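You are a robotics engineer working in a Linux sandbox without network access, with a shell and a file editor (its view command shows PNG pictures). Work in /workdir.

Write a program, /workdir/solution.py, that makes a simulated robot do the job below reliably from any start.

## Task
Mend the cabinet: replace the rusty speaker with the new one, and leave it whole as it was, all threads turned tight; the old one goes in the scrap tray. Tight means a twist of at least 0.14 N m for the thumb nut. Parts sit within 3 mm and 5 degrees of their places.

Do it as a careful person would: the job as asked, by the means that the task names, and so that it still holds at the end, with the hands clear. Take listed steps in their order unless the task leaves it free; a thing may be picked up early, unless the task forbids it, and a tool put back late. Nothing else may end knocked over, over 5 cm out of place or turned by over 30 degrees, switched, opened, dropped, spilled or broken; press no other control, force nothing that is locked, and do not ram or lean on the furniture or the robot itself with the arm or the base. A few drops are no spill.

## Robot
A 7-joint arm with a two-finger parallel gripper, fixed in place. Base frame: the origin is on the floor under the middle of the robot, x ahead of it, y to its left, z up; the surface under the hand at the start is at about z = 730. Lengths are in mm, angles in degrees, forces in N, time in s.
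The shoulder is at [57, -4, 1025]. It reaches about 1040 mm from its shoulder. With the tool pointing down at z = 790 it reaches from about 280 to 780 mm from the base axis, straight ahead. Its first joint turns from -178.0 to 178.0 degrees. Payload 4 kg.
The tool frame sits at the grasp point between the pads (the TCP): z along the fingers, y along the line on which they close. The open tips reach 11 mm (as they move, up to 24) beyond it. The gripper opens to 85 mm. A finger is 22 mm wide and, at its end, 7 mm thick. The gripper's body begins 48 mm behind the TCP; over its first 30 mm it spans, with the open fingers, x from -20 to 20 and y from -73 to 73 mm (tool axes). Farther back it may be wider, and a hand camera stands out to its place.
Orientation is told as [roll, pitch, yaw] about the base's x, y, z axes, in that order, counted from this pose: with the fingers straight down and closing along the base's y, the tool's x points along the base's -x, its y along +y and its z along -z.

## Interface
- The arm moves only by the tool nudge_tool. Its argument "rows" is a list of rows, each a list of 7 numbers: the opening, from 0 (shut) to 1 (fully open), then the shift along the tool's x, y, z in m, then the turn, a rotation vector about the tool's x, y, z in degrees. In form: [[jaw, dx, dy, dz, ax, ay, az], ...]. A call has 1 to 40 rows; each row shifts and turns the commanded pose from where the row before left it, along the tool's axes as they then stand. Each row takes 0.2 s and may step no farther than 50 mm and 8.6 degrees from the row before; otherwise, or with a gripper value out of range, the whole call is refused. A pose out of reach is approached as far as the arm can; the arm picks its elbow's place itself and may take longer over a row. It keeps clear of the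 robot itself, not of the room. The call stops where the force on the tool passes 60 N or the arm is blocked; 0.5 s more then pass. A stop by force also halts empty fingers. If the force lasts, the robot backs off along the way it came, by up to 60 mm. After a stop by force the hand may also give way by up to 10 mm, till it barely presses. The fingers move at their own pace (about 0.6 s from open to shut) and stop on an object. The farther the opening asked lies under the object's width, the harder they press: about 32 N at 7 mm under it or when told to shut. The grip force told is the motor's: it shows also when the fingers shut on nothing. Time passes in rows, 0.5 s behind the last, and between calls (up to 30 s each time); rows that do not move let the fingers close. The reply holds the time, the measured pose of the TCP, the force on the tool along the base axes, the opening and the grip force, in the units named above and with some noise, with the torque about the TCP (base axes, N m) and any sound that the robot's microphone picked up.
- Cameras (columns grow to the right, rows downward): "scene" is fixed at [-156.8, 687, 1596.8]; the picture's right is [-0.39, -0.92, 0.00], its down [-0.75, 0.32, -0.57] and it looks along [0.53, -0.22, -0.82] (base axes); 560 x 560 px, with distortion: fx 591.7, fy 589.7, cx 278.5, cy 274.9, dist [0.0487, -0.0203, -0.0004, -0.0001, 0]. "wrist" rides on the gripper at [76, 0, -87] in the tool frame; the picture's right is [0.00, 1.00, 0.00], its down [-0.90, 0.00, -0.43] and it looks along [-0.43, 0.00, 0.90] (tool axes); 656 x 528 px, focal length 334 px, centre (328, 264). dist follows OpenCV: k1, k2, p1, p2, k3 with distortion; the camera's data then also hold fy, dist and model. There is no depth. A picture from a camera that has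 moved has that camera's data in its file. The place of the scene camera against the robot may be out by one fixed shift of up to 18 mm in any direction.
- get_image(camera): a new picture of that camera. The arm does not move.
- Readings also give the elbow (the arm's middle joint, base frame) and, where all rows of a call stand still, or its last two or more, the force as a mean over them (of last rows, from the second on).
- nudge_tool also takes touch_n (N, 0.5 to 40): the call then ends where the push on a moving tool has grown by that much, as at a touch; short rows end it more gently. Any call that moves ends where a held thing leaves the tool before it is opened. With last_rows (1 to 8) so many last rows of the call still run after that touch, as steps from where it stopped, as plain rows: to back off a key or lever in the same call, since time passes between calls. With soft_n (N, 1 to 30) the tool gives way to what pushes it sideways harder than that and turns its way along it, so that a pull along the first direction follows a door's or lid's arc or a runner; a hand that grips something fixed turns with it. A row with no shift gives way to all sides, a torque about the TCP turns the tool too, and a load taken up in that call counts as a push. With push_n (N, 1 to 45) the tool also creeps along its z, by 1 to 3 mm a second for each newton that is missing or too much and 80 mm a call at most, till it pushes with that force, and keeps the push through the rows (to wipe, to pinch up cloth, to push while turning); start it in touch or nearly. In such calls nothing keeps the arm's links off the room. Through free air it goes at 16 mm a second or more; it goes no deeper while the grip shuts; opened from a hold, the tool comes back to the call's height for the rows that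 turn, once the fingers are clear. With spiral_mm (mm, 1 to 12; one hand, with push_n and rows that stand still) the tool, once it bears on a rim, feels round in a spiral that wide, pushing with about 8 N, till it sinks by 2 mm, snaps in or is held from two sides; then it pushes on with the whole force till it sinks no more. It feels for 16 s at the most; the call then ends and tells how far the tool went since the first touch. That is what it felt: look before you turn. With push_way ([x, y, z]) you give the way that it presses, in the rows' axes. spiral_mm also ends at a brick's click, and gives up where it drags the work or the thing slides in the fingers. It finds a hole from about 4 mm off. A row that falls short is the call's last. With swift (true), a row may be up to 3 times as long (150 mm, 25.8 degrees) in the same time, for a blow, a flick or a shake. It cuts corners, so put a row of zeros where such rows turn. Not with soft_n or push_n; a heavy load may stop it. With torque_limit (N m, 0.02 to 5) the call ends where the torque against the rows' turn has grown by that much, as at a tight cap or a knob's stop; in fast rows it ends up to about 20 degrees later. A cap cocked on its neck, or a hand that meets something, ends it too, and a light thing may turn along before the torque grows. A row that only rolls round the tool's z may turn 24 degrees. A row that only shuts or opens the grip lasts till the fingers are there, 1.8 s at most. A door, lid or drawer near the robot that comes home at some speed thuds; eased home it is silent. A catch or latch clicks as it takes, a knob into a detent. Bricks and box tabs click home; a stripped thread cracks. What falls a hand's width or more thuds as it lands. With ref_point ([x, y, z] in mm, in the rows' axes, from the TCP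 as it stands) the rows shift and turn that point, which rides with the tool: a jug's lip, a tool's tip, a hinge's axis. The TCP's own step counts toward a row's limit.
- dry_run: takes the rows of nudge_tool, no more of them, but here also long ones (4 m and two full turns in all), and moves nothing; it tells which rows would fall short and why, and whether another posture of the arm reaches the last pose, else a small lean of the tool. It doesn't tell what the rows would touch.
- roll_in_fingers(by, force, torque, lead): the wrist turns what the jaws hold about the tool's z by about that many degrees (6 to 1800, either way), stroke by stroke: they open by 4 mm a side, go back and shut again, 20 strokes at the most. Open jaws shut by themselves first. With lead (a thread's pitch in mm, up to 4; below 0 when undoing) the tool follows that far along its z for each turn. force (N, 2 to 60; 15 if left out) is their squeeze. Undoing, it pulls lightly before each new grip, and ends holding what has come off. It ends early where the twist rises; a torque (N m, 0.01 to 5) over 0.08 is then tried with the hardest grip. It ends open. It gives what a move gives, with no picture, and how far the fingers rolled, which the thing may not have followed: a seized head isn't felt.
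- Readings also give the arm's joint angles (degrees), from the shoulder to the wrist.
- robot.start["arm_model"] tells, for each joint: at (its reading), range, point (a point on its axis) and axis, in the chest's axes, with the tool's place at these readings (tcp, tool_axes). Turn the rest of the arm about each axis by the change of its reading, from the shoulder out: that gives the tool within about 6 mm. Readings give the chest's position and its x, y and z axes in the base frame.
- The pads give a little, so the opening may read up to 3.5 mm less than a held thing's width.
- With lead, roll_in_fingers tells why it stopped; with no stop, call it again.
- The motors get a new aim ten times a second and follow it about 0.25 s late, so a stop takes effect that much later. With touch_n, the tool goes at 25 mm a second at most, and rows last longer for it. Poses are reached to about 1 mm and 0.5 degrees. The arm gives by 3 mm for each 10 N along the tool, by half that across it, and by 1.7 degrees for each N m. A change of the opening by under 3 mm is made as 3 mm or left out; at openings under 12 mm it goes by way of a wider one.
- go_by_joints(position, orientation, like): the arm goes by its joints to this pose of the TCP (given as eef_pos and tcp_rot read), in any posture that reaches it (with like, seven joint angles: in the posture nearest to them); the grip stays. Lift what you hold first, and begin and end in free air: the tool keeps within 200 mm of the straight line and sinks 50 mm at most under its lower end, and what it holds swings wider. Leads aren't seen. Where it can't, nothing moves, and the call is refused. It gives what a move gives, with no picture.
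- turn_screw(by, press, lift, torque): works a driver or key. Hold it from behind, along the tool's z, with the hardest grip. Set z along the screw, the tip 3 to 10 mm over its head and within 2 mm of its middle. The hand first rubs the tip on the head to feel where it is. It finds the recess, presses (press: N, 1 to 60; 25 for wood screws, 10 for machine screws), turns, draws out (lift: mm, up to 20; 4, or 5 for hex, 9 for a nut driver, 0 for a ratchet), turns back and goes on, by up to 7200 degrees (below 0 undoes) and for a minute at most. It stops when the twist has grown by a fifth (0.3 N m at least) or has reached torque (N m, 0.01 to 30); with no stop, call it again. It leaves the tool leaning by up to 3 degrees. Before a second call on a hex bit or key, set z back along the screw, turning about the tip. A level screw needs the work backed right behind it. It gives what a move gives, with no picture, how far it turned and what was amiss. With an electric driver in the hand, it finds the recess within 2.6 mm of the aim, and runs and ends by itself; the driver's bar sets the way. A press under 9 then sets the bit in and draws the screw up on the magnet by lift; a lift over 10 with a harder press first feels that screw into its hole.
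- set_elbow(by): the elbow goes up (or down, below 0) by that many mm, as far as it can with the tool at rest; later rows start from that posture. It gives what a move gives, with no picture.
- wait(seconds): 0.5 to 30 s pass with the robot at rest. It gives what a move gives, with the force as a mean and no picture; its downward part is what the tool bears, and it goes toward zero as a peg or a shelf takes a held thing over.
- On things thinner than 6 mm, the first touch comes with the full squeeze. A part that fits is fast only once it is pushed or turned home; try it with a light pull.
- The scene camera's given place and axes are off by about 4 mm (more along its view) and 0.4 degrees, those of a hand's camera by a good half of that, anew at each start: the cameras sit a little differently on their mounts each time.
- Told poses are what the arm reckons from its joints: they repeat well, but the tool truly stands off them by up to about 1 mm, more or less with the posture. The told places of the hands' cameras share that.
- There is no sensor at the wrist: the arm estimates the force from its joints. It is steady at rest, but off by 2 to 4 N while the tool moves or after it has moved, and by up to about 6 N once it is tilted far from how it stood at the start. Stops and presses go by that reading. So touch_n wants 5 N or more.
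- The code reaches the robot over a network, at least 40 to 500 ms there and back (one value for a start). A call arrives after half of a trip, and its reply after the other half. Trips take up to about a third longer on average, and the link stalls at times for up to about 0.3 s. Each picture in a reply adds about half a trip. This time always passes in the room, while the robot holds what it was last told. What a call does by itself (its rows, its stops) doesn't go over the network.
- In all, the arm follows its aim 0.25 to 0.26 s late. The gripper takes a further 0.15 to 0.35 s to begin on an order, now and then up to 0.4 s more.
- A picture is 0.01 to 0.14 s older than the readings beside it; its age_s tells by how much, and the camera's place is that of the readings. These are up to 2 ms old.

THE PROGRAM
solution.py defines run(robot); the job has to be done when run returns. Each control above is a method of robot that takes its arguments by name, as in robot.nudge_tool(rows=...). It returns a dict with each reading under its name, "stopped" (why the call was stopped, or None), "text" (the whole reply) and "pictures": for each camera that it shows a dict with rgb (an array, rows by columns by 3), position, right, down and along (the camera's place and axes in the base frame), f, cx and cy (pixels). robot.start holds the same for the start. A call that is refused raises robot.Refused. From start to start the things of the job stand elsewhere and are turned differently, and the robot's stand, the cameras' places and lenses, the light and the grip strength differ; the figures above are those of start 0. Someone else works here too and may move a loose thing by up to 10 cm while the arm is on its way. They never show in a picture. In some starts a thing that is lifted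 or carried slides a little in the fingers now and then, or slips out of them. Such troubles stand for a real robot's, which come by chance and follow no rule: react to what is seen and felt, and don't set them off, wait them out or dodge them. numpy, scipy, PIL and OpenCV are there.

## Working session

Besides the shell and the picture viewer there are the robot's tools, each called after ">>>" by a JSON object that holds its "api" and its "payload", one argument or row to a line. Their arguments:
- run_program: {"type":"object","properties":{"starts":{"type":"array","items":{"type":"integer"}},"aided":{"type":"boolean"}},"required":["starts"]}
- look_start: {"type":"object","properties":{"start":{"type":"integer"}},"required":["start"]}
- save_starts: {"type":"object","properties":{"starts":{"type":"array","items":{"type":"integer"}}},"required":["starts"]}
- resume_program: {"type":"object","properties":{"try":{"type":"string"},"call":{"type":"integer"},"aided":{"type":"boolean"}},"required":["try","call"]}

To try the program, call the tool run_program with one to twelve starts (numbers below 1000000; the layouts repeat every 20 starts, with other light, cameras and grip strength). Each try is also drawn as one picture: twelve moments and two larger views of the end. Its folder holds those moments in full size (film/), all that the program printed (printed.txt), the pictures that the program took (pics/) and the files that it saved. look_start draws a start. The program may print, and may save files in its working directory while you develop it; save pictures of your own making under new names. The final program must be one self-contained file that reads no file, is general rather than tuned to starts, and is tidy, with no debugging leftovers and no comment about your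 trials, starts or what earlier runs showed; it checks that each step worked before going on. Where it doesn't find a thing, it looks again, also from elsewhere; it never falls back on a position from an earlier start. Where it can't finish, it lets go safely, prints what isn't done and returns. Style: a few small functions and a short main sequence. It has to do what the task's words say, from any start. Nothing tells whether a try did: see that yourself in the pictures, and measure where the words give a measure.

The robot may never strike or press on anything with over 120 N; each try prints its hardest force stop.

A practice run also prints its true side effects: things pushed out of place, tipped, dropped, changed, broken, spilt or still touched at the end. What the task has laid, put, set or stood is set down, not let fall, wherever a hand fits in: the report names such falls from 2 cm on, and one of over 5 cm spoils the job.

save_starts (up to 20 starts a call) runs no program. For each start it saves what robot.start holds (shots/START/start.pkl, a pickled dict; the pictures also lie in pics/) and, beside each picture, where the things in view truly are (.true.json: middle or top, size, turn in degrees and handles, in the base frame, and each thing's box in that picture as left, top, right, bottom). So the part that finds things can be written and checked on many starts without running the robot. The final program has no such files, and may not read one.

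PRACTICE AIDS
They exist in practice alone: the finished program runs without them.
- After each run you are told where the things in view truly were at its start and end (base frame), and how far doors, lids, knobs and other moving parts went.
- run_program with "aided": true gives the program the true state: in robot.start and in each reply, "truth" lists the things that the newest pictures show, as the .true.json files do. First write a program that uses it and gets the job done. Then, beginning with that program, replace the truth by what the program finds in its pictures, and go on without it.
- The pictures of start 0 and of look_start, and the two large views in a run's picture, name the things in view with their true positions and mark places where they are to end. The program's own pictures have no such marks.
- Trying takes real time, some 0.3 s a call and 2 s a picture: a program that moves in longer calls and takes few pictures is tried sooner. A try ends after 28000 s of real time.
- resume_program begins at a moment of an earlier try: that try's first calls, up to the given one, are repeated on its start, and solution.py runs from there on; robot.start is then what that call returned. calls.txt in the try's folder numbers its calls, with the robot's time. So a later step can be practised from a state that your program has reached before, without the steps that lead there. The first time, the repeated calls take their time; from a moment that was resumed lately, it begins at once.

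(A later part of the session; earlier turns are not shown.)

```bash
cd /workdir; cat dev/sol.py
```

```text
"""Swaps the rusty speaker of a cabinet for the new one.

Lengths are in mm, angles in degrees. A pose is [x, y, z, yaw, tilt about x, tilt about y] with z up; that of
a part lies in the middle of its underside, that of the cabinet in the middle of its baffle.
"""
from collections import namedtuple

import cv2
import numpy as np
from scipy import fft
from scipy.ndimage import uniform_filter
from scipy.optimize import least_squares
from scipy.spatial.transform import Rotation

BENCH = 735                                             # rough height of the work; the true one is felt
BAFFLE, WALL, STUD = 16, 24, 15                         # baffle over the mat; walls and studs over the baffle
FLANGE, MAGNET, NUT_TOP = 4, 58, 18.8                   # heights within the parts
CORNERS = [(60, -60), (-60, 60), (-60, -60), (60, 60)]  # the studs, crosswise
PITCH, THREAD = 0.8, 5                                  # a nut's travel: per turn and in all
STROKE = 288                                            # one turn of the wrist
TIPS, NUT_GRIP = 24, 31.5                               # the TCP over the fingertips and over a held nut's foot
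SHOULDER, REACH, HAND = (60, 0, 1025), 724, 310         # the wrist, HAND behind the TCP, stays within REACH
DOWN = np.diag([-1.0, 1.0, -1.0])                       # tool axes in the hand's upright frame


class Trouble(Exception):
    """A step has not worked."""


# ---------------------------------------------------------------- poses

def turn(*rotvec):
    return Rotation.from_rotvec(rotvec, degrees=True).as_matrix()


def wrap(angle, period=360):
    return (angle + period / 2) % period - period / 2


def at(x=0, y=0, z=0, yaw=0):
    return np.array([x, y, z, yaw, 0, 0], float)


def matrix(pose):
    frame = np.eye(4)
    frame[:3, :3], frame[:3, 3] = turn(pose[4], pose[5], 0) @ turn(0, 0, pose[3]), pose[:3]
    return frame


def pose_of(frame, near_yaw):
    tilt = np.degrees(np.cross([0, 0, 1], frame[:3, 2]) / np.sinc(np.arccos(min(frame[2, 2], 1)) / np.pi))
    level = turn(*-tilt) @ frame[:3, :3]
    yaw = near_yaw + wrap(np.degrees(np.arctan2(level[1, 0], level[0, 0])) - near_yaw)
    return np.r_[frame[:3, 3], yaw, tilt[:2]]


def within(frame, pose):
    """The pose in the base frame of what has this pose in the given frame."""
    return pose_of(matrix(frame) @ matrix(pose), frame[3] + pose[3])


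def inverse(pose):
    return pose_of(np.linalg.inv(matrix(pose)), -pose[3])


def placed(points, pose):
    frame = matrix(pose)
    return points[..., :3] @ frame[:3, :3].T + frame[:3, 3]


def apart(a, b):
    return np.hypot(a[0] - b[0], a[1] - b[1])


def facing(place):
    """The hand's yaw over this place with the wrist in mid-range; the camera is then on the far side."""
    return np.degrees(np.arctan2(place[1], place[0])) - 180


def squared(pose):
    """The pose made level, and turned by the quarter turns that bring it nearest to facing."""
    return at(*pose[:3], facing(pose) + wrap(pose[3] - facing(pose), 90))


def reaching(place, offset):
    """The hand's pose at this offset from the place, leaning as far as the arm's reach asks."""
    yaw = facing(place)
    for lean in range(0, 42, 2):
        tilt = lean * np.array([-np.sin(np.radians(yaw)), np.cos(np.radians(yaw))])
        hand = within(np.r_[place[:3], yaw, tilt], offset)
        if np.linalg.norm(within(hand, at(z=HAND))[:3] - SHOULDER) < REACH:
            break
    return hand


# ---------------------------------------------------------------- what the things look like
# An outline has a row for each edge point: its place, its direction, and the side it is seen from
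# (1 its left, -1 its right, 0 both).

def arc(x, y, z, radius, count, first=0, last=360):
    angle = np.radians(first + (np.arange(count) + 0.5) * (last - first) / count)
    cos, sin, zero = np.cos(angle), np.sin(angle), np.zeros(count)
    return np.column_stack([x + radius * cos, y + radius * sin, z + zero, -sin, cos, zero, zero])


def box(half_x, half_y, z, side=0):
    sides = (1, 0, half_x, half_y), (0, 1, half_y, half_x), (-1, 0, half_x, half_y), (0, -1, half_y, half_x)
    return np.array([[out * x - along * y, out * y + along * x, z, -y, x, 0, side]
                     for x, y, out, half in sides for along in np.linspace(22 - half, half - 22, 30)])


def nut_edges(x=0, y=0, z=0):
    return np.vstack([arc(x, y, z + NUT_TOP, 10.1, 32), arc(x, y, z + NUT_TOP, 2.55, 16)])


def speaker_edges():
    parts = [arc(0, 0, FLANGE, 67.7, 32), arc(0, 0, MAGNET, 26.2, 32)]
    for x, y in CORNERS:
        out = facing((-x, -y))
        parts += [arc(0, 0, FLANGE, 79.7, 16, out + 12, out + 78), arc(x, y, FLANGE, 9.5, 16, out - 95, out + 95),
                  arc(x, y, FLANGE, 2.9, 12)]
    return np.vstack(parts)


WALLS = np.vstack([box(108, 98, 0, side=1), box(108, 98, WALL, side=-1), box(120, 110, WALL, side=1)])
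SPEAKER = speaker_edges()
SEATED_NUTS = np.vstack([nut_edges(x, y, FLANGE) for x, y in CORNERS])
STUD_TIPS = np.vstack([arc(x, y, STUD, 2, 24) for x, y in CORNERS])

# symmetry: the turn after which the edges repeat; slack: how far each figure of the pose may be out;
# patch, redness: where the colour is read, and the bounds of red over green there;
# cell: the step of the search; height: of the hand for a close look; width: in the fingers.
Thing = namedtuple('Thing', 'name edges symmetry slack patch redness cell height width')
CABINET = Thing('cabinet', WALLS, 180, (9, 9, 2, 3), box(100, 92, 0), (1, 1.45), 2.5, 160, None)
TRAY = Thing('scrap tray', box(100.2, 100.2, 23), 90, (9, 9, 0, 3), arc(0, 0, 4, 92, 24), (1.9, 99), 2.5, 200, None)
NEW = Thing('new speaker', SPEAKER, 90, (9, 9, 5, 5, 3, 3), arc(0, 0, FLANGE, 74, 24), (0, 1.22), 2, 150, 56)
OLD = NEW._replace(name='rusty speaker', edges=np.vstack([SPEAKER, arc(0, 0, MAGNET, 19, 48)]), redness=(1.22, 1.9))
NUT = Thing('thumb nut', nut_edges(), 1, (5, 5), arc(0, 0, NUT_TOP, 7, 12), (0, 1.9), 0.8, 85, 22)


# ---------------------------------------------------------------- seeing

class View:
    """A wrist picture; opening is that of the fingers in it, mount the camera's offset from its told place."""

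    def __init__(self, picture, opening, mount):
        self.picture, self.opening, self.mount = picture, opening, mount
        self.rgb = cv2.GaussianBlur(picture['rgb'].astype(np.float32), (0, 0), 0.7)
        self.eye = np.array(picture['position'])
        self.axes = np.column_stack([picture['right'], picture['down'], picture['along']])

    def project(self, points):
        local = ((points - self.eye) @ self.axes - self.mount[:3]) @ turn(*self.mount[3:])
        flat = local[..., :2] / np.maximum(local[..., 2:], 1)
        return flat * self.picture['f'] + [self.picture['cx'], self.picture['cy']]

    def shows(self, pixels):
        """Which pixels lie in the picture and are not hidden by the fingers."""
        column, row = pixels[..., 0], pixels[..., 1]
        middle = self.rgb.shape[1] / 2
        between = (abs(column - middle) < 1.3 * self.opening) & (row < 480)
        return (abs(column - middle) < middle - 4) & (row > 3) & ((row < 296) | between)

    def sample(self, pixels):
        return cv2.remap(self.rgb, pixels.astype(np.float32), None, cv2.INTER_LINEAR, borderMode=cv2.BORDER_REPLICATE)

    def from_above(self, pose, cell, size):
        """The plane of this pose as seen from above, and which of its cells the picture shows."""
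        x, y = np.meshgrid(*[(np.arange(size) - size // 2) * cell] * 2)
        pixels = self.project(placed(np.dstack([x, y, 0 * x]), pose))
        return self.sample(pixels), self.shows(pixels)


def match(view, edges, pose, reach):
    """Pairs the edge points in view with the strongest picture edge within reach pixels across them."""
    points, ahead = placed(edges, pose), placed(edges[:, :3] + 0.1 * edges[:, 3:6], pose)
    pixels = view.project(points)
    across = (view.project(ahead) - pixels)[:, ::-1] * [1, -1]
    across /= np.linalg.norm(across, axis=1, keepdims=True)
    shown = view.shows(pixels) & (edges[:, 6] * np.cross(ahead - points, view.eye - points)[:, 2] >= 0)
    steps = np.arange(-reach - 1, reach + 1.1, 0.5)
    profile = view.sample(pixels[:, None] + steps[:, None] * across[:, None])
    slope = np.linalg.norm(profile[:, 2:] - profile[:, :-2], axis=2)
    before, peak, after = slope[:, :-2], slope[:, 1:-1], slope[:, 2:]
    worth = peak * ((peak >= before) & (peak > after) & (peak > 6)) * np.exp(-0.5 * (steps[2:-2] / reach) ** 2)
    best = np.arange(len(edges)), worth.argmax(1)
    shift = steps[2:-2][best[1]] + 0.25 * (before - after)[best] / np.minimum((before - 2 * peak + after)[best], -1e-6)
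    good = shown & (worth[best] > 0)
    return edges[good], (pixels + shift[:, None] * across)[good], across[good], shown.sum()


def fit(views, edges, guess, slack, reaches=(8, 4, 2, 2)):
    """The pose that lays the edges on those in the views, and the share of the shown ones that then agree.

    slack tells how far each figure of the pose may be out; six more figures free the camera's mount too.
    """
    start, slack, step = np.r_[guess, views[0].mount], np.r_[slack, np.zeros(12 - len(slack))], np.zeros(12)

    def adopt(step):
        for view in views:
            view.mount = (start + step * slack)[6:]
        return (start + step * slack)[:6]

    def misfit(step):
        pose = adopt(step)
        return np.concatenate([((view.project(placed(points, pose)) - seen) * across).sum(1)
                               for view, (points, seen, across, _) in zip(views, matches)])

    def cost(step, scale):
        miss = misfit(step) / scale
        return np.r_[np.sign(miss) * scale * np.sqrt(np.log1p(miss ** 2)), step]

    for reach in reaches:
        matches = [match(view, edges, adopt(step), reach) for view in views]
        step = least_squares(cost, step, args=[reach / 4], max_nfev=15).x
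    shown = max(sum(count for *_, count in matches), len(edges) / 4)
    return adopt(step), (abs(misfit(step)) < 0.8).sum() / shown


def search(view, thing, near, size=384):
    """Yields the poses round near at which the thing's outline suits the picture, the best first."""
    yaws = np.arange(0, thing.symmetry, 3)
    spectra = np.zeros((len(yaws), size, size), np.complex64)
    for level in np.unique(thing.edges[:, 2]):
        top, shown = view.from_above(at(*near[:2], near[2] + level), thing.cell, size)
        grain = ((cv2.Sobel(top, -1, 1, 0) + 1j * cv2.Sobel(top, -1, 0, 1)) ** 2).sum(2)
        grain = fft.fft2(uniform_filter(grain * shown / (abs(grain) + 40000), 3))
        edges = thing.edges[thing.edges[:, 2] == level]
        for k, yaw in enumerate(yaws):
            stamp, ways = np.zeros((size, size), np.complex64), placed(edges[:, 3:], at(yaw=yaw))
            column, row = np.round(placed(edges, at(yaw=yaw))[:, :2] / thing.cell).astype(int).T
            np.add.at(stamp, (row, column), -(ways[:, 0] + 1j * ways[:, 1]) ** 2)
            spectra[k] += grain * fft.fft2(stamp).conj()
    scores = fft.ifft2(spectra).real
    for _ in range(40):
        k, row, column = np.unravel_index(scores.argmax(), scores.shape)
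        yield at(*near[:2] + (np.array([column, row]) - size // 2) * thing.cell, near[2], yaws[k])
        alike = abs(wrap(yaws - yaws[k], thing.symmetry)) < 46
        scores[alike, max(row - 3, 0):row + 4, max(column - 3, 0):column + 4] = -np.inf


def coloured(view, thing, pose):
    pixels = view.project(placed(thing.patch, pose))
    colours = view.sample(pixels[None])[0][view.shows(pixels)] + 1
    return len(colours) > 3 and thing.redness[0] < np.median(colours[:, 0] / colours[:, 1]) < thing.redness[1]


def find(view, thing, near):
    """The thing's pose in this view, or None; of several nuts the nearest."""
    best, most = None, -np.inf
    for rank, guess in enumerate([g for g in search(view, thing, near) if coloured(view, thing, g)][:6]):
        pose, share = fit([view], thing.edges, guess, thing.slack, (14 if thing is TRAY else 5, 3, 2, 2))
        pose[3] = near[3] + wrap(pose[3] - near[3], thing.symmetry)
        worth = share - 0.02 * rank - (thing is NUT) * apart(pose, near) / 100
        if share > (0.48 if thing is OLD else 0.65) and worth > most:
            best, most = pose, worth
    return best


def label(view, speaker):
    """The print on a speaker's magnet, scaled for comparing."""
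    grey = view.from_above(within(speaker, at(z=MAGNET)), 0.4, 64)[0].mean(2)
    grey -= uniform_filter(grey, 15)
    return grey / np.linalg.norm(grey)


# ---------------------------------------------------------------- moving

class Arm:
    """The robot. line, roll and jaws make rows and move the aim on; send runs them."""

    def __init__(self, robot):
        self.robot, self.mount, self.opening = robot, np.zeros(6), 85
        self.clear = BENCH + 200                          # a height at which the empty hand passes over the work
        self.load = self.held = self.source = None        # what is carried, its pose in the hand, where it was taken
        self.read(robot.start)

    def read(self, reply):
        frame = np.eye(4)
        frame[:3, :3] = Rotation.from_euler('xyz', reply['tcp_rot'], degrees=True).as_matrix()
        frame[:3, 3] = reply['eef_pos']
        self.width, self.stopped = reply['grip_width'], reply.get('stopped')
        self.pose = self.aim = pose_of(frame, facing(frame[:3, 3]) + reply['joint angles'][6])

    def line(self, goal, step=40):
        way = goal - self.aim
        count = int(max(np.linalg.norm(way[:3]) / step, np.linalg.norm(way[3:]) / 8)) + 1
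        frames = [matrix(pose) for pose in np.linspace(self.aim, goal, count + 1)]
        steps = [np.linalg.inv(a) @ b for a, b in zip(frames, frames[1:])]
        self.aim = goal
        return [[self.opening / 85, *DOWN @ s[:3, 3] / 1000,
                 *DOWN @ Rotation.from_matrix(s[:3, :3]).as_rotvec(degrees=True)] for s in steps]

    def roll(self, angle, rise=0):
        count = max(int(np.ceil(abs(angle) / 24)), 1)
        self.aim = within(self.aim, at(z=rise, yaw=angle))
        return [[self.opening / 85, 0, 0, -rise / count / 1000, 0, 0, -angle / count]] * count

    def jaws(self, opening):
        self.opening = opening
        return self.roll(0)

    def send(self, rows, free=True, **options):
        """Runs the rows and tells whether they were stopped. In free air the aim learns from the miss."""
        aim = self.aim
        for first in range(0, len(rows), 40):
            self.read(self.robot.nudge_tool(rows=np.array(rows[first:first + 40]).tolist(), **options))
            if self.stopped:
                break
        else:
            self.aim = aim + 0.3 * free * (self.pose - aim)
        if self.load and (self.width < self.load.width - 4 or 'left the tool' in (self.stopped or '')):
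            name, self.load = self.load.name, None
            raise Trouble(f'the {name} has slipped out of the fingers')
        return bool(self.stopped)
< truncated lines 317-324 >
...eight = height or self.clear
        if apart(self.aim, goal) > 3 or abs(self.aim[3] - goal[3]) > 3:
            if self.aim[2] < height - 2:
                self.move(self.aim + at(z=height - self.aim[2]))
            self.move(goal + at(z=max(height - goal[2], 0)))
        self.move(goal)

    def settle(self, goal):
        for _ in range(8):
            self.move(goal)
            if apart(self.pose, goal) < 0.35 and abs(self.pose[3] - goal[3]) < 0.25:
                break

    def lower(self, goal, force=6, margin=5):
        """Feels its way down to the goal and up to margin past it; returns how high over it the hand ends."""
        if self.aim[2] < goal[2] + margin + 2 or not self.send(self.line(goal + at(z=margin), 4), touch_n=force):
            self.send(self.line(goal - at(z=margin), 1), touch_n=force)
        return self.pose[2] - goal[2]

    def look(self):
        return View(self.robot.get_image(camera='wrist')['pictures']['wrist'], self.width, self.mount)


def lookout(place, height, yaw=0):
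    """The hand's pose that has the place in the middle of what the fingers leave of the picture."""
    return reaching(place, within(at(yaw=yaw), at(x=60 - 0.19 * height, z=height)))


def scout(arm, thing, near):
    """Looks for the thing from high up, ever farther to both sides."""
    for swing in (0, 20, -20, 45, -45, 75, -75):
        place = within(at(yaw=swing), near)
        arm.travel(lookout(place, 200 if thing is NUT else 320))
        pose = find(arm.look(), thing, place)
        if pose is not None:
            return pose
    raise Trouble(f'the {thing.name} is nowhere to be seen')


def locate(arm, thing, pose):
    """Brings the thing's pose up to date: looks from close by until two looks agree. Returns the last view."""
    for _ in range(8):
        arm.travel(lookout(pose, thing.height))
        view = arm.look()
        seen = find(view, thing, pose)
        steady = seen is not None and apart(seen, pose) < 1.5
        pose[:] = scout(arm, thing, pose) if seen is None else seen
        if steady:
            return view
    raise Trouble(f'the {thing.name} does not keep still')


def take(arm, thing, pose, hand):
    """Goes down round the thing and shuts the fingers on it."""
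    arm.send(arm.jaws(thing.width + 16))
    arm.travel(hand + at(z=30))
    if arm.lower(hand, margin=0) > 2:
        raise Trouble(f'the fingers did not get round the {thing.name}')
    arm.settle(hand)
    arm.send(arm.jaws(0), free=False)
    if abs(arm.width - thing.width) > 3:
        raise Trouble(f'the fingers have missed the {thing.name}')
    arm.load, arm.held, arm.source = thing, within(inverse(arm.pose), pose), hand


def release(arm):
    """Opens the fingers a little if they are shut, and lifts the hand clear."""
    arm.load = None
    if arm.opening < arm.width - 3 or arm.width < 5:
        arm.send(arm.jaws(arm.width + 11), free=False)
    arm.move(arm.aim + at(z=max(arm.clear - arm.aim[2], 0)), 15)


def holding(arm, pose):
    """The hand's pose that puts its load at this pose."""
    return within(pose, inverse(arm.held))


def carry(arm, cabinet, pose, over):
    """Carries the load low over the work to this height over the pose."""
    goal = holding(arm, pose + at(z=over))
    beside = arm.load is not NUT or min(apart(p, cabinet) for p in np.linspace(arm.aim, goal)) > 50
    arm.travel(goal, cabinet[2] + (WALL if beside else MAGNET) + 10 - arm.held[2])


def set_down(arm, cabinet, pose):
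    carry(arm, cabinet, pose, 30)
    if abs(arm.lower(holding(arm, pose), margin=6)) > 5:
        raise Trouble(f'the {arm.load.name} did not come to rest at its place')
    release(arm)


def let_go(arm):
    """Frees the hand; a load is first set down where it was taken."""
    if arm.load:
        arm.travel(arm.source + at(z=30), arm.clear + 15)
        arm.lower(arm.source)
    release(arm)


def attempt(arm, step, *things):
    """Runs a step, up to five times if it goes wrong."""
    for left in range(4, -1, -1):
        try:
            return step(arm, *things)
        except Trouble as trouble:
            if not left:
                raise
            print(f'Trying again: {trouble}.')
            let_go(arm)


# ---------------------------------------------------------------- the cabinet

def survey(arm):
    """Finds the cabinet, beginning where the scene camera points."""
    scene = arm.robot.start['pictures']['scene']
    eye, along = np.array(scene['position']), np.array(scene['along'])
    middle = (eye + along * (BENCH - eye[2]) / along[2])[:2]
    middle = at(*middle * 620 / np.linalg.norm(middle), BENCH + BAFFLE)
    hand = lookout(middle, 320)
    arm.read(arm.robot.go_by_joints(position=hand[:3].tolist(), orientation=[0, 0, float(wrap(hand[3]))],
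                                    like=[float(hand[3] + 180), 30, 0, 60, 0, 90, 0]))
    return scout(arm, CABINET, middle)


def calibrate(arm, cabinet):
    """Feels the cabinet's height, then finds how the camera sits from several views of it.

    Returns the print on the rusty speaker.
    """
    locate(arm, CABINET, cabinet)
    arm.send(arm.jaws(NUT.width))
    magnet = squared(cabinet) + at(z=MAGNET + TIPS)
    arm.travel(magnet + at(z=30))
    height = arm.lower(magnet, margin=12)
    if not arm.stopped:
        raise Trouble('the rusty speaker was not felt')
    cabinet[2] += height
    arm.clear = cabinet[2] + MAGNET + TIPS + 12
    arm.send(arm.line(magnet + at(z=30)) + arm.jaws(85))
    views = []
    for side, height, yaw in ((0, 145, 90), (70, 100, 0), (0, 145, -90), (-70, 100, 0), (0, 145, 0)):
        arm.travel(lookout(within(squared(cabinet), at(y=side)), height, yaw))
        views.append(arm.look())
    cabinet[:], share = fit(views, np.vstack([WALLS, SEATED_NUTS]), cabinet,
                            (5, 5, 0, 2, 0, 0, 5, 5, 5, 0.6, 0.6, 0.6), (12, 8, 5, 3, 2, 2))
    if share < 0.65:
        raise Trouble('the views of the cabinet do not agree')
    arm.mount = views[0].mount
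    return label(views[-1], cabinet)


def check_cabinet(view, cabinet, parts):
    """Brings the cabinet's pose up to date from a close view; tells whether it was there."""
    seen, share = fit([view], np.vstack([WALLS, parts]), cabinet, (5, 5, 0, 2))
    if share > 0.5:
        cabinet[:] = seen
    return share > 0.5


def thread_on(arm, cabinet, place, studs):
    """Lowers the load over the studs to this place in the cabinet, aiming by both as seen in one picture."""
    thing = arm.load
    for dx, dy in ((0, 0), (0, 0), (1, 0), (-1, 0), (0, 1), (0, -1), (2, 0), (-2, 0)):
        yaw = holding(arm, within(cabinet, place))[3]
        aside = at(*turn(0, 0, yaw)[:, 0] * 18)
        carry(arm, cabinet, within(cabinet, place) + aside, WALL + 10 - place[2])
        view = arm.look()
        load, share = fit([view], thing.edges, within(arm.pose, arm.held), thing.slack, (16, 8, 4, 2, 2))
        if share < 0.5:
            raise Trouble(f'the {thing.name} has shifted in the fingers')
        arm.held = within(inverse(arm.pose), load)
        if not check_cabinet(view, cabinet, SPEAKER if thing is NUT else STUD_TIPS):
            raise Trouble('the cabinet has moved')
        seen, _ = fit([view], studs, cabinet, (1, 1, 0, 0.2), (3, 2, 2))
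        hand = within(holding(arm, within(seen, place)), at(dx, dy))
        arm.move(hand + at(z=arm.aim[2] - hand[2]))
        arm.settle(hand + at(z=STUD + 3 - place[2]))
        if arm.lower(hand, 6 if thing is NUT else 12) < 2.5:
            return
    raise Trouble(f'the {thing.name} does not go over the thread')


# ---------------------------------------------------------------- the nuts

def over_nut(arm, cabinet, corner):
    """Looks at the nut on this stud, taking it to be seated; returns its pose and its height over the seat."""
    arm.send(arm.jaws(NUT.width + 10))
    for _ in range(2):
        seat = within(cabinet, at(*corner, FLANGE))
        arm.travel(within(at(*seat[:3], facing(seat)), at(x=10, z=70)))
        view = arm.look()
        if check_cabinet(view, cabinet, SPEAKER):
            seat = within(cabinet, at(*corner, FLANGE))
            raised, share = fit([view], NUT.edges, seat, (0, 0, 3))
            nut, _ = fit([view], NUT.edges, at(*seat[:2], raised[2] if raised[2] > seat[2] + 1 else seat[2]), (2, 2))
            if share > 0.3:
                return at(*nut[:2], seat[2], facing(seat)), raised[2] - seat[2]
        locate(arm, CABINET, cabinet)
    raise Trouble('there is no nut on a stud that should have one')


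def grip_round(arm, nut):
    hand = nut + at(z=NUT_GRIP)
    arm.settle(hand + at(z=20))
    if arm.lower(hand, margin=0) > 2:
        raise Trouble('the fingers did not get round a nut')


def stroke(arm, nut, way):
    """Takes a new grip on the nut and gives it a turn of the wrist: way 1 undoes it, -1 does it up."""
    arm.send(arm.jaws(NUT.width + 10) + arm.roll(facing(nut) - way * STROKE / 2 - arm.aim[3]))
    rise = way * PITCH * STROKE / 360
    rows = arm.line(at(*nut[:2], nut[2] + NUT_GRIP, arm.aim[3])) + arm.jaws(NUT.width - 8) + arm.roll(way * STROKE, rise)
    if arm.send(rows, free=False) or abs(arm.width - NUT.width) > 3:
        raise Trouble('the fingers have lost a nut that they were turning')
    nut[2] += rise


def comes_free(arm):
    """Tries the gripped nut with a light pull."""
    before = arm.pose[2]
    arm.send(arm.roll(0, 3.5) + arm.roll(0), free=False)
    risen = arm.pose[2] - before
    arm.send(arm.roll(0, -3.5), free=False)
    return risen > 1.2


def unscrew(arm, cabinet, corner):
    """Undoes a nut and keeps hold of it."""
    nut, raised = over_nut(arm, cabinet, corner)
    top = nut[2] + THREAD
    nut[2] += np.clip(raised, 0, THREAD)
    grip_round(arm, nut)
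    for _ in range(16):
        stroke(arm, nut, 1)
        nut[2] = min(nut[2], top)
        if nut[2] > top - 0.7 and comes_free(arm):
            arm.send(arm.jaws(0), free=False)
            arm.load, arm.held, arm.source = NUT, at(z=top - arm.pose[2]), arm.pose
            return
    raise Trouble('a nut does not come undone')


def remove_nut(arm, cabinet, corner):
    """Unscrews a nut and stands it on the mat before the cabinet; returns its pose there."""
    unscrew(arm, cabinet, corner)
    front = squared(cabinet)
    x, y = within(inverse(front), arm.pose)[:2]
    nut = within(front, at(152, np.sign(y) * (35 if x > 0 else 85), -BAFFLE))
    set_down(arm, cabinet, nut)
    locate(arm, NUT, nut)
    return nut


def refit_nut(arm, cabinet, corner, nut):
    """Fetches a nut, sets it on a stud and runs it down."""
    locate(arm, NUT, nut)
    nut[3] = squared(cabinet)[3]
    take(arm, NUT, nut, nut + at(z=NUT_GRIP))
    place = at(*corner, FLANGE + THREAD, nut[3] - cabinet[3])
    thread_on(arm, cabinet, place, STUD_TIPS[np.hypot(*(STUD_TIPS[:, :2] - corner).T) < 5])
    nut, arm.load = at(*within(arm.pose, arm.held)[:2], cabinet[2] + place[2]), None
    for _ in range(7):
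        stroke(arm, nut, -1)
    if comes_free(arm):
        raise Trouble('a nut has not taken its thread')
    release(arm)


def tighten(arm, cabinet, corner):
    """Turns a nut until the wrist feels it tight, and sees that it is down on the flange."""
    nut, raised = over_nut(arm, cabinet, corner)
    grip_round(arm, nut + at(z=np.clip(raised, 0, THREAD)))
    for torque in (0.23, 0.23, 0.19, 0.17):
        arm.read(arm.robot.roll_in_fingers(by=540, lead=PITCH, force=15, torque=torque))
        tight = 'torque asked' in (arm.stopped or '')
        if tight:
            break
    release(arm)
    if not tight or over_nut(arm, cabinet, corner)[1] > 1.2:
        raise Trouble('a nut is not tight')


# ---------------------------------------------------------------- the speakers

def take_speaker(arm, thing, speaker, yaw):
    """Takes a speaker by its magnet, with the hand at this yaw."""
    take(arm, thing, speaker, within(speaker, at(z=MAGNET + 3, yaw=yaw - speaker[3])))


def scrap(arm, cabinet, old):
    """Lifts the rusty speaker off its studs and lays it in the tray."""
    tray = scout(arm, TRAY, cabinet - at(z=BAFFLE))
    locate(arm, TRAY, tray)
    locate(arm, OLD, old)
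    old[3] = squared(old)[3]
    take_speaker(arm, OLD, old, old[3])
    arm.move(arm.aim + at(z=STUD + 3), 3)
    floor = squared(tray) + at(z=4)
    set_down(arm, cabinet, floor)
    old[:] = floor
    locate(arm, OLD, old)
    if apart(old, tray) > 25 or old[2] > floor[2] + 5:
        raise Trouble('the rusty speaker does not lie in the tray')


def bring_near(arm, cabinet, new):
    """Moves the new speaker beside the cabinet if the upright hand does not reach it."""
    hand = reaching(new + at(z=MAGNET + 45), at(z=10)) - at(z=52)
    if np.linalg.norm(hand[4:]) > 1:
        take(arm, NEW, new, hand)
        front = squared(cabinet)
        beside = within(front, at(60, np.sign(within(inverse(front), new)[1]) * 240, -BAFFLE))
        new[:3] = beside[:3]
        set_down(arm, cabinet, at(*new[:4]))


def fit_new(arm, cabinet, new, print_of_old):
    """Lays the new speaker over the studs, with its label the way the rusty one's was."""
    locate(arm, CABINET, cabinet)
    locate(arm, NEW, new)
    bring_near(arm, cabinet, new)
    view = locate(arm, NEW, new)
    new[3] += max((0, 90, 180, 270), key=lambda yaw: (label(view, new + at(yaw=yaw)) * print_of_old).sum())
    ends = squared(cabinet)[3] + np.array([-90, 0, 90])
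    starts = facing(new) + wrap(ends + new[3] - cabinet[3] - facing(new))
    best = np.argmin(abs(starts - facing(new)) + 0.8 * abs(ends - facing(cabinet)))
    new[3] = cabinet[3] + starts[best] - ends[best]
    take_speaker(arm, NEW, new, starts[best])
    thread_on(arm, cabinet, at(), STUD_TIPS)
    release(arm)
    new[:] = cabinet
    locate(arm, NEW, new)
    if apart(new, cabinet) > 3 or new[2] > cabinet[2] + 2.5:
        raise Trouble('the new speaker does not lie on the baffle')


# ---------------------------------------------------------------- the job

def run(robot):
    arm = Arm(robot)
    to_do = ['take the nuts off', 'scrap the rusty speaker', 'fit the new one', 'put the nuts on', 'tighten them']
    try:
        cabinet = survey(arm)
        print_of_old = attempt(arm, calibrate, cabinet)
        nuts = [attempt(arm, remove_nut, cabinet, corner) for corner in CORNERS]
        to_do.pop(0)
        attempt(arm, scrap, cabinet, cabinet.copy())
        to_do.pop(0)
        attempt(arm, fit_new, cabinet, scout(arm, NEW, cabinet - at(z=BAFFLE)), print_of_old)
        to_do.pop(0)
        for corner, nut in zip(CORNERS, nuts):
            attempt(arm, refit_nut, cabinet, corner, nut)
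        to_do.pop(0)
        for corner in CORNERS:
            attempt(arm, tighten, cabinet, corner)
        print('The new speaker is in, its nuts are tight, and the rusty one is in the tray.')
    except (Trouble, robot.Refused) as trouble:
        print(f'Stopped: {trouble}. Not done: {", ".join(to_do)}.')
        let_go(arm)
    arm.move(reaching(arm.aim + at(z=150), at()))
```

```bash
cd /workdir; cat dev/tail.py; cat dev/mk.sh; cat dev/ed.py; ls runs; ls runs/013_start0 | head -50
```

```text
# ================================================================ development log
import time as _time, builtins as _b, sys as _sys, traceback as _tb
_T0 = _time.time(); _N = dict(call=0, pic=0, t=0, truth=None)
np.set_printoptions(precision=2, suppress=True, linewidth=250)
def _log(*a):
    with open('dbg.txt', 'a') as f: _b.print(*a, file=f)
def print(*a):
    _b.print(f"t={_N['t']}", *a); _log('PRINT', *a)
def _where():
    f = _sys._getframe(2); out = []
    while f and f.f_code.co_name != 'run':
        if f.f_code.co_name not in ('send', 'attempt', '<listcomp>', 'move'): out.append(f.f_code.co_name)
        f = f.f_back
    return '/'.join(out[::-1])
class _Robot:
    def __init__(s, r): s.r = r; s.start = r.start; s.Refused = r.Refused
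    def __getattr__(s, name):
        def call(**kw):
            r = getattr(s.r, name)(**kw); _N['call'] += 1
            if name == 'get_image':
                _N['pic'] += 1
                tr = [(t['name'][:5], t['centre'], t['yaw'], t['tilt']) for t in r.get('truth') or [] if 'centre' in t]
                _log(f"#{_N['call']} PIC{_N['pic']} {_where()}", tr)
            else:
                _N['t'] = r['time_s']
                extra = [l for l in r['text'].split('\n') if not l.startswith(('time_s','eef_pos','tcp_rot','contact_force','ft_torque','grip_width','grasp_force','joint angles','elbow','chest','joints allow','mean force'))]
                _log(f"#{_N['call']} [{_time.time()-_T0:.0f}] t={r['time_s']} {_where()} n={len(kw.get('rows', []))} p={r['eef_pos']} r={r['tcp_rot']} F={r['contact_force']} Mz={r['ft_torque'][2]} w={r['grip_width']} g={r['grasp_force']} j={[round(j) for j in r['joint angles']]}", *extra)
            return r
        return call
_fit, _find, _run = fit, find, run
def fit(views, edges, guess, slack, *a):
    p, s = _fit(views, edges, guess, slack, *a)
    if _sys._getframe(1).f_code.co_name not in ('find', '<listcomp>'):
        _log('   fit', _sys._getframe(1).f_code.co_name, len(edges), p, 'd', p - guess, f'share {s:.2f}', views[0].mount if len(slack) > 6 else '')
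    return p, s
def find(view, thing, near):
    p = _find(view, thing, near)
    _log('   find', thing.name, p, '' if p is None else f'share {_fit([view], thing.edges, p, thing.slack, (2,))[1]:.2f}')
    return p
def run(robot):
    try: _run(_Robot(robot))
    except Exception: _log(_tb.format_exc()); raise
    _log('END', _N['t'], _time.time() - _T0)
_attempt = attempt
def attempt(arm, step, *things):
    import pickle
    pickle.dump(dict(call=_N['call'], step=step.__name__, things=things, mount=arm.mount, clear=arm.clear, opening=arm.opening, aim=arm.aim), open(f"state_{_N['call']}_{step.__name__}.pkl", 'wb'))
    _log('STEP', step.__name__, 'after call', _N['call'])
    return _attempt(arm, step, *things)
#!/bin/bash
cat /workdir/dev/sol.py /workdir/dev/tail.py $@ > /workdir/solution.py; python3 -m pyflakes /workdir/dev/sol.py 2>/dev/null; python3 -c "import sys; sys.path.insert(0,'/workdir'); import solution"
class Ed:
    def __init__(s,f='/workdir/dev/sol.py'): s.f=f; s.s=open(f).read()
    def rep(s,a,b):
        assert s.s.count(a)==1,(s.s.count(a),a); s.s=s.s.replace(a,b)
    def fn(s,name,new):
        a=s.s.index(f'\ndef {name}(')+1; b=s.s.index('\n\n\n',a) if '\n\n\n' in s.s[a:] else len(s.s); s.s=s.s[:a]+new.strip('\n')+s.s[b:]
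    def save(s): open(s.f,'w').write(s.s.rstrip('\n')+'\n')
002_start1
003_start0
004_start0
005_start0
006_start0
006_start1
006_start2
006_start3
006_start4
006_start5
006_start6
006_start7
006_start8
006_start9
007_start10
007_start11
007_start12
007_start13
007_start14
007_start15
007_start16
007_start17
007_start18
007_start19
008_start0
009_start0
010_start0
011_start0
012_start0
012_start17
012_start3
012_start9
013_start0
013_start12
013_start17
013_start5
calls.txt
dbg.txt
film
film.png
pics
printed.txt
solution.py
state_28_remove_nut.pkl
state_3_calibrate.pkl
state_71_remove_nut.pkl
```

```bash
cd /workdir; sed -i "s/t\['centre'\], t\['yaw'\], t\['tilt'\]/t['centre'], t.get('yaw'), t.get('tilt')/" dev/tail.py; sed -n 315,326p dev/sol.py; tail -32 runs/013_start0/dbg.txt | cut -c1-330; cat runs/013_start0/printed.txt; ls runs/013_start0/pics runs/013_start0/film | tail -30
```

```text
        return bool(self.stopped)

    def move(self, goal, step=40):
        if self.send(self.line(goal, step)) and np.linalg.norm((self.pose - goal)[:3]) > 8:
            raise Trouble(f'the arm did not get to its aim: {self.stopped}')

    def travel(self, goal, height=None):
        """Goes to the goal by way of a safe height."""
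        height = height or self.clear
        if apart(self.aim, goal) > 3 or abs(self.aim[3] - goal[3]) > 3:
            if self.aim[2] < height - 2:
                self.move(self.aim + at(z=height - self.aim[2]))
#153 [525] t=312.9 remove_nut/unscrew/over_nut/locate/travel n=1 p=[357.1, 426.0, 914.6] r=[0.4, 0.0, -129.9] F=[2.9, 0.6, 2.0] Mz=-0.34 w=32.0 g=0.0 j=[32, 42, -43, 82, 30, 68, -28]
#154 PIC22 remove_nut/unscrew/over_nut/locate/look [('new s', [122.0, 547.0, 768.0], 49.0, 0), ('thumb', [292.0, 448.0, 768.0], -45.0, 0), ('thumb', [347.0, 553.0, 766.0], -58.0, 90), ('thumb', [295.0, 316.0, 748.0], -53.0, 0), ('thumb', [462.0, 448.0, 768.0], -45.0, 0), ('rusty', [377.0, 448.0, 784.0], -45.0, 0), ('speak', [377
   find cabinet [376.03 449.29 754.86 -45.02   0.     0.  ] share 0.99
PRINT Trying again: there is no nut on a stud that should have one.
#155 [531] t=316.5 let_go/release n=1 p=[357.1, 426.0, 914.5] r=[0.4, 0.0, -129.9] F=[2.8, 0.5, 2.0] Mz=-0.34 w=32.0 g=0.0 j=[32, 42, -43, 82, 30, 68, -28]
#156 [532] t=317.3 remove_nut/unscrew/over_nut n=1 p=[357.1, 426.0, 914.5] r=[0.4, 0.0, -129.9] F=[2.8, 0.5, 2.0] Mz=-0.34 w=32.0 g=0.1 j=[32, 42, -43, 82, 30, 68, -28]
#157 [534] t=318.6 remove_nut/unscrew/over_nut/travel n=4 p=[370.5, 526.6, 849.1] r=[-0.2, -0.2, -125.2] F=[1.3, -0.9, 1.4] Mz=-0.21 w=32.0 g=0.1 j=[43, 57, -39, 63, 33, 71, -24]
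#158 [535] t=319.4 remove_nut/unscrew/over_nut/travel n=1 p=[370.2, 526.5, 829.9] r=[-0.3, 0.0, -125.2] F=[1.7, -0.6, 0.8] Mz=-0.25 w=32.0 g=0.1 j=[42, 58, -39, 64, 35, 68, -25]
#159 PIC23 remove_nut/unscrew/over_nut/look [('new s', [122.0, 547.0, 768.0], 49.0, 0), ('thumb', [292.0, 448.0, 768.0], -45.0, 0), ('thumb', [347.0, 553.0, 766.0], -58.0, 90), ('thumb', [295.0, 316.0, 748.0], -53.0, 0), ('thumb', [462.0, 448.0, 768.0], -45.0, 0), ('rusty', [377.0, 448.0, 784.0], -45.0, 0), ('speak', [377.0, 448
   fit check_cabinet 600 [376.49 449.18 754.86 -44.99   0.     0.  ] d [ 0.46 -0.11  0.    0.03  0.    0.  ] share 0.75 
   fit over_nut 48 [376.48 534.04 759.3  -44.99   0.     0.  ] d [0.   0.   0.44 0.   0.   0.  ] share 0.25 
   fit over_nut 48 [376.56 533.68 758.86   0.     0.     0.  ] d [ 0.07 -0.36  0.    0.    0.    0.  ] share 0.25 
#160 [537] t=320.6 remove_nut/unscrew/over_nut/locate/travel n=1 p=[370.6, 526.1, 849.1] r=[-0.3, 0.0, -125.2] F=[1.0, -0.7, 0.9] Mz=-0.03 w=32.0 g=0.0 j=[42, 57, -39, 63, 34, 70, -24]
#161 [539] t=322.3 remove_nut/unscrew/over_nut/locate/travel n=4 p=[356.5, 425.9, 914.4] r=[0.1, 0.2, -130.0] F=[2.3, -1.1, 2.9] Mz=-0.17 w=32.0 g=0.0 j=[31, 42, -43, 82, 30, 68, -28]
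#162 [539] t=323.1 remove_nut/unscrew/over_nut/locate/travel n=1 p=[357.2, 426.8, 914.7] r=[0.0, 0.2, -130.0] F=[1.5, -1.2, 1.6] Mz=-0.08 w=32.0 g=0.1 j=[31, 42, -43, 82, 30, 68, -28]
#163 PIC24 remove_nut/unscrew/over_nut/locate/look [('new s', [122.0, 547.0, 768.0], 49.0, 0), ('thumb', [292.0, 448.0, 768.0], -45.0, 0), ('thumb', [347.0, 553.0, 766.0], -58.0, 90), ('thumb', [295.0, 316.0, 748.0], -53.0, 0), ('thumb', [462.0, 448.0, 768.0], -45.0, 0), ('rusty', [377.0, 448.0, 784.0], -45.0, 0), ('speak', [377
   find cabinet [376.03 448.96 754.86 -45.05   0.     0.  ] share 0.98
#164 [546] t=327.3 remove_nut/unscrew/over_nut/travel n=3 p=[371.4, 525.1, 849.9] r=[0.2, 0.1, -125.2] F=[0.6, -0.7, -0.5] Mz=-0.02 w=32.0 g=0.1 j=[43, 56, -38, 63, 34, 70, -24]
#165 [547] t=328.8 remove_nut/unscrew/over_nut/travel n=1 p=[370.3, 525.6, 829.0] r=[0.2, 0.1, -125.2] F=[0.5, -0.4, 2.3] Mz=-0.06 w=32.0 g=0.1 j=[42, 58, -40, 65, 36, 68, -26]
#166 PIC25 remove_nut/unscrew/over_nut/look [('new s', [122.0, 547.0, 768.0], 49.0, 0), ('thumb', [292.0, 448.0, 768.0], -45.0, 0), ('thumb', [347.0, 553.0, 766.0], -58.0, 90), ('thumb', [295.0, 316.0, 748.0], -53.0, 0), ('thumb', [462.0, 448.0, 768.0], -45.0, 0), ('rusty', [377.0, 448.0, 784.0], -45.0, 0), ('speak', [377.0, 448
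   fit check_cabinet 600 [376.07 448.95 754.86 -44.99   0.     0.  ] d [ 0.03 -0.01  0.    0.07  0.    0.  ] share 0.75 
   fit over_nut 48 [376.05 533.8  758.94 -44.99   0.     0.  ] d [0.   0.   0.08 0.   0.   0.  ] share 0.25 
   fit over_nut 48 [376.19 533.71 758.86   0.     0.     0.  ] d [ 0.14 -0.09  0.    0.    0.    0.  ] share 0.27 
#167 [549] t=330.0 remove_nut/unscrew/over_nut/locate/travel n=1 p=[369.7, 525.4, 848.8] r=[0.0, 0.0, -125.1] F=[0.5, -2.7, 2.5] Mz=-0.17 w=32.0 g=0.0 j=[42, 57, -40, 63, 35, 71, -25]
#168 [550] t=331.2 remove_nut/unscrew/over_nut/locate/travel n=3 p=[356.7, 425.8, 914.7] r=[0.0, 0.0, -129.8] F=[0.6, -0.9, 0.0] Mz=-0.16 w=32.0 g=0.1 j=[32, 42, -42, 82, 29, 68, -28]
#169 [551] t=331.9 remove_nut/unscrew/over_nut/locate/travel n=1 p=[357.1, 426.3, 914.6] r=[0.1, -0.1, -130.3] F=[0.0, -0.3, 1.1] Mz=-0.16 w=32.0 g=0.2 j=[32, 42, -42, 81, 29, 68, -28]
#170 PIC26 remove_nut/unscrew/over_nut/locate/look [('new s', [122.0, 547.0, 768.0], 49.0, 0), ('thumb', [292.0, 448.0, 768.0], -45.0, 0), ('thumb', [347.0, 553.0, 766.0], -58.0, 90), ('thumb', [295.0, 316.0, 748.0], -53.0, 0), ('thumb', [462.0, 448.0, 768.0], -45.0, 0), ('rusty', [377.0, 448.0, 784.0], -45.0, 0), ('speak', [377
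   find cabinet [376.06 449.21 755.05 -45.04   0.     0.  ] share 0.99
PRINT Stopped: there is no nut on a stud that should have one. Not done: take the nuts off, scrap the rusty speaker, fit the new one, put the nuts on, tighten them.
#171 [556] t=335.1 let_go/release n=1 p=[357.2, 426.3, 914.7] r=[0.1, -0.1, -130.3] F=[0.0, -0.3, 1.2] Mz=-0.17 w=32.0 g=0.1 j=[32, 42, -42, 81, 29, 68, -28]
#172 [558] t=336.6  n=4 p=[357.7, 426.7, 1064.9] r=[0.1, 0.0, -129.8] F=[0.4, -1.1, 1.1] Mz=-0.02 w=32.0 g=0.0 j=[33, 36, -45, 63, 25, 90, -22]
END 336.6 558.4381124973297
t=258.3 Trying again: the thumb nut has slipped out of the fingers.
t=278.1 Trying again: there is no nut on a stud that should have one.
t=295.5 Trying again: there is no nut on a stud that should have one.
t=312.9 Trying again: there is no nut on a stud that should have one.
t=331.9 Stopped: there is no nut on a stud that should have one. Not done: take the nuts off, scrap the rusty speaker, fit the new one, put the nuts on, tighten them.
148_wrist.json
148_wrist.png
151_wrist.json
151_wrist.png
155_wrist.json
155_wrist.png
160_wrist.json
160_wrist.png
165_wrist.json
165_wrist.png
168_wrist.json
168_wrist.png
172_wrist.json
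172_wrist.png
178_wrist.json
178_wrist.png
182_wrist.json
182_wrist.png
185_wrist.json
185_wrist.png
189_wrist.json
189_wrist.png
195_wrist.json
195_wrist.png
199_wrist.json
199_wrist.png
202_wrist.json
202_wrist.png
206_wrist.json
206_wrist.png
```

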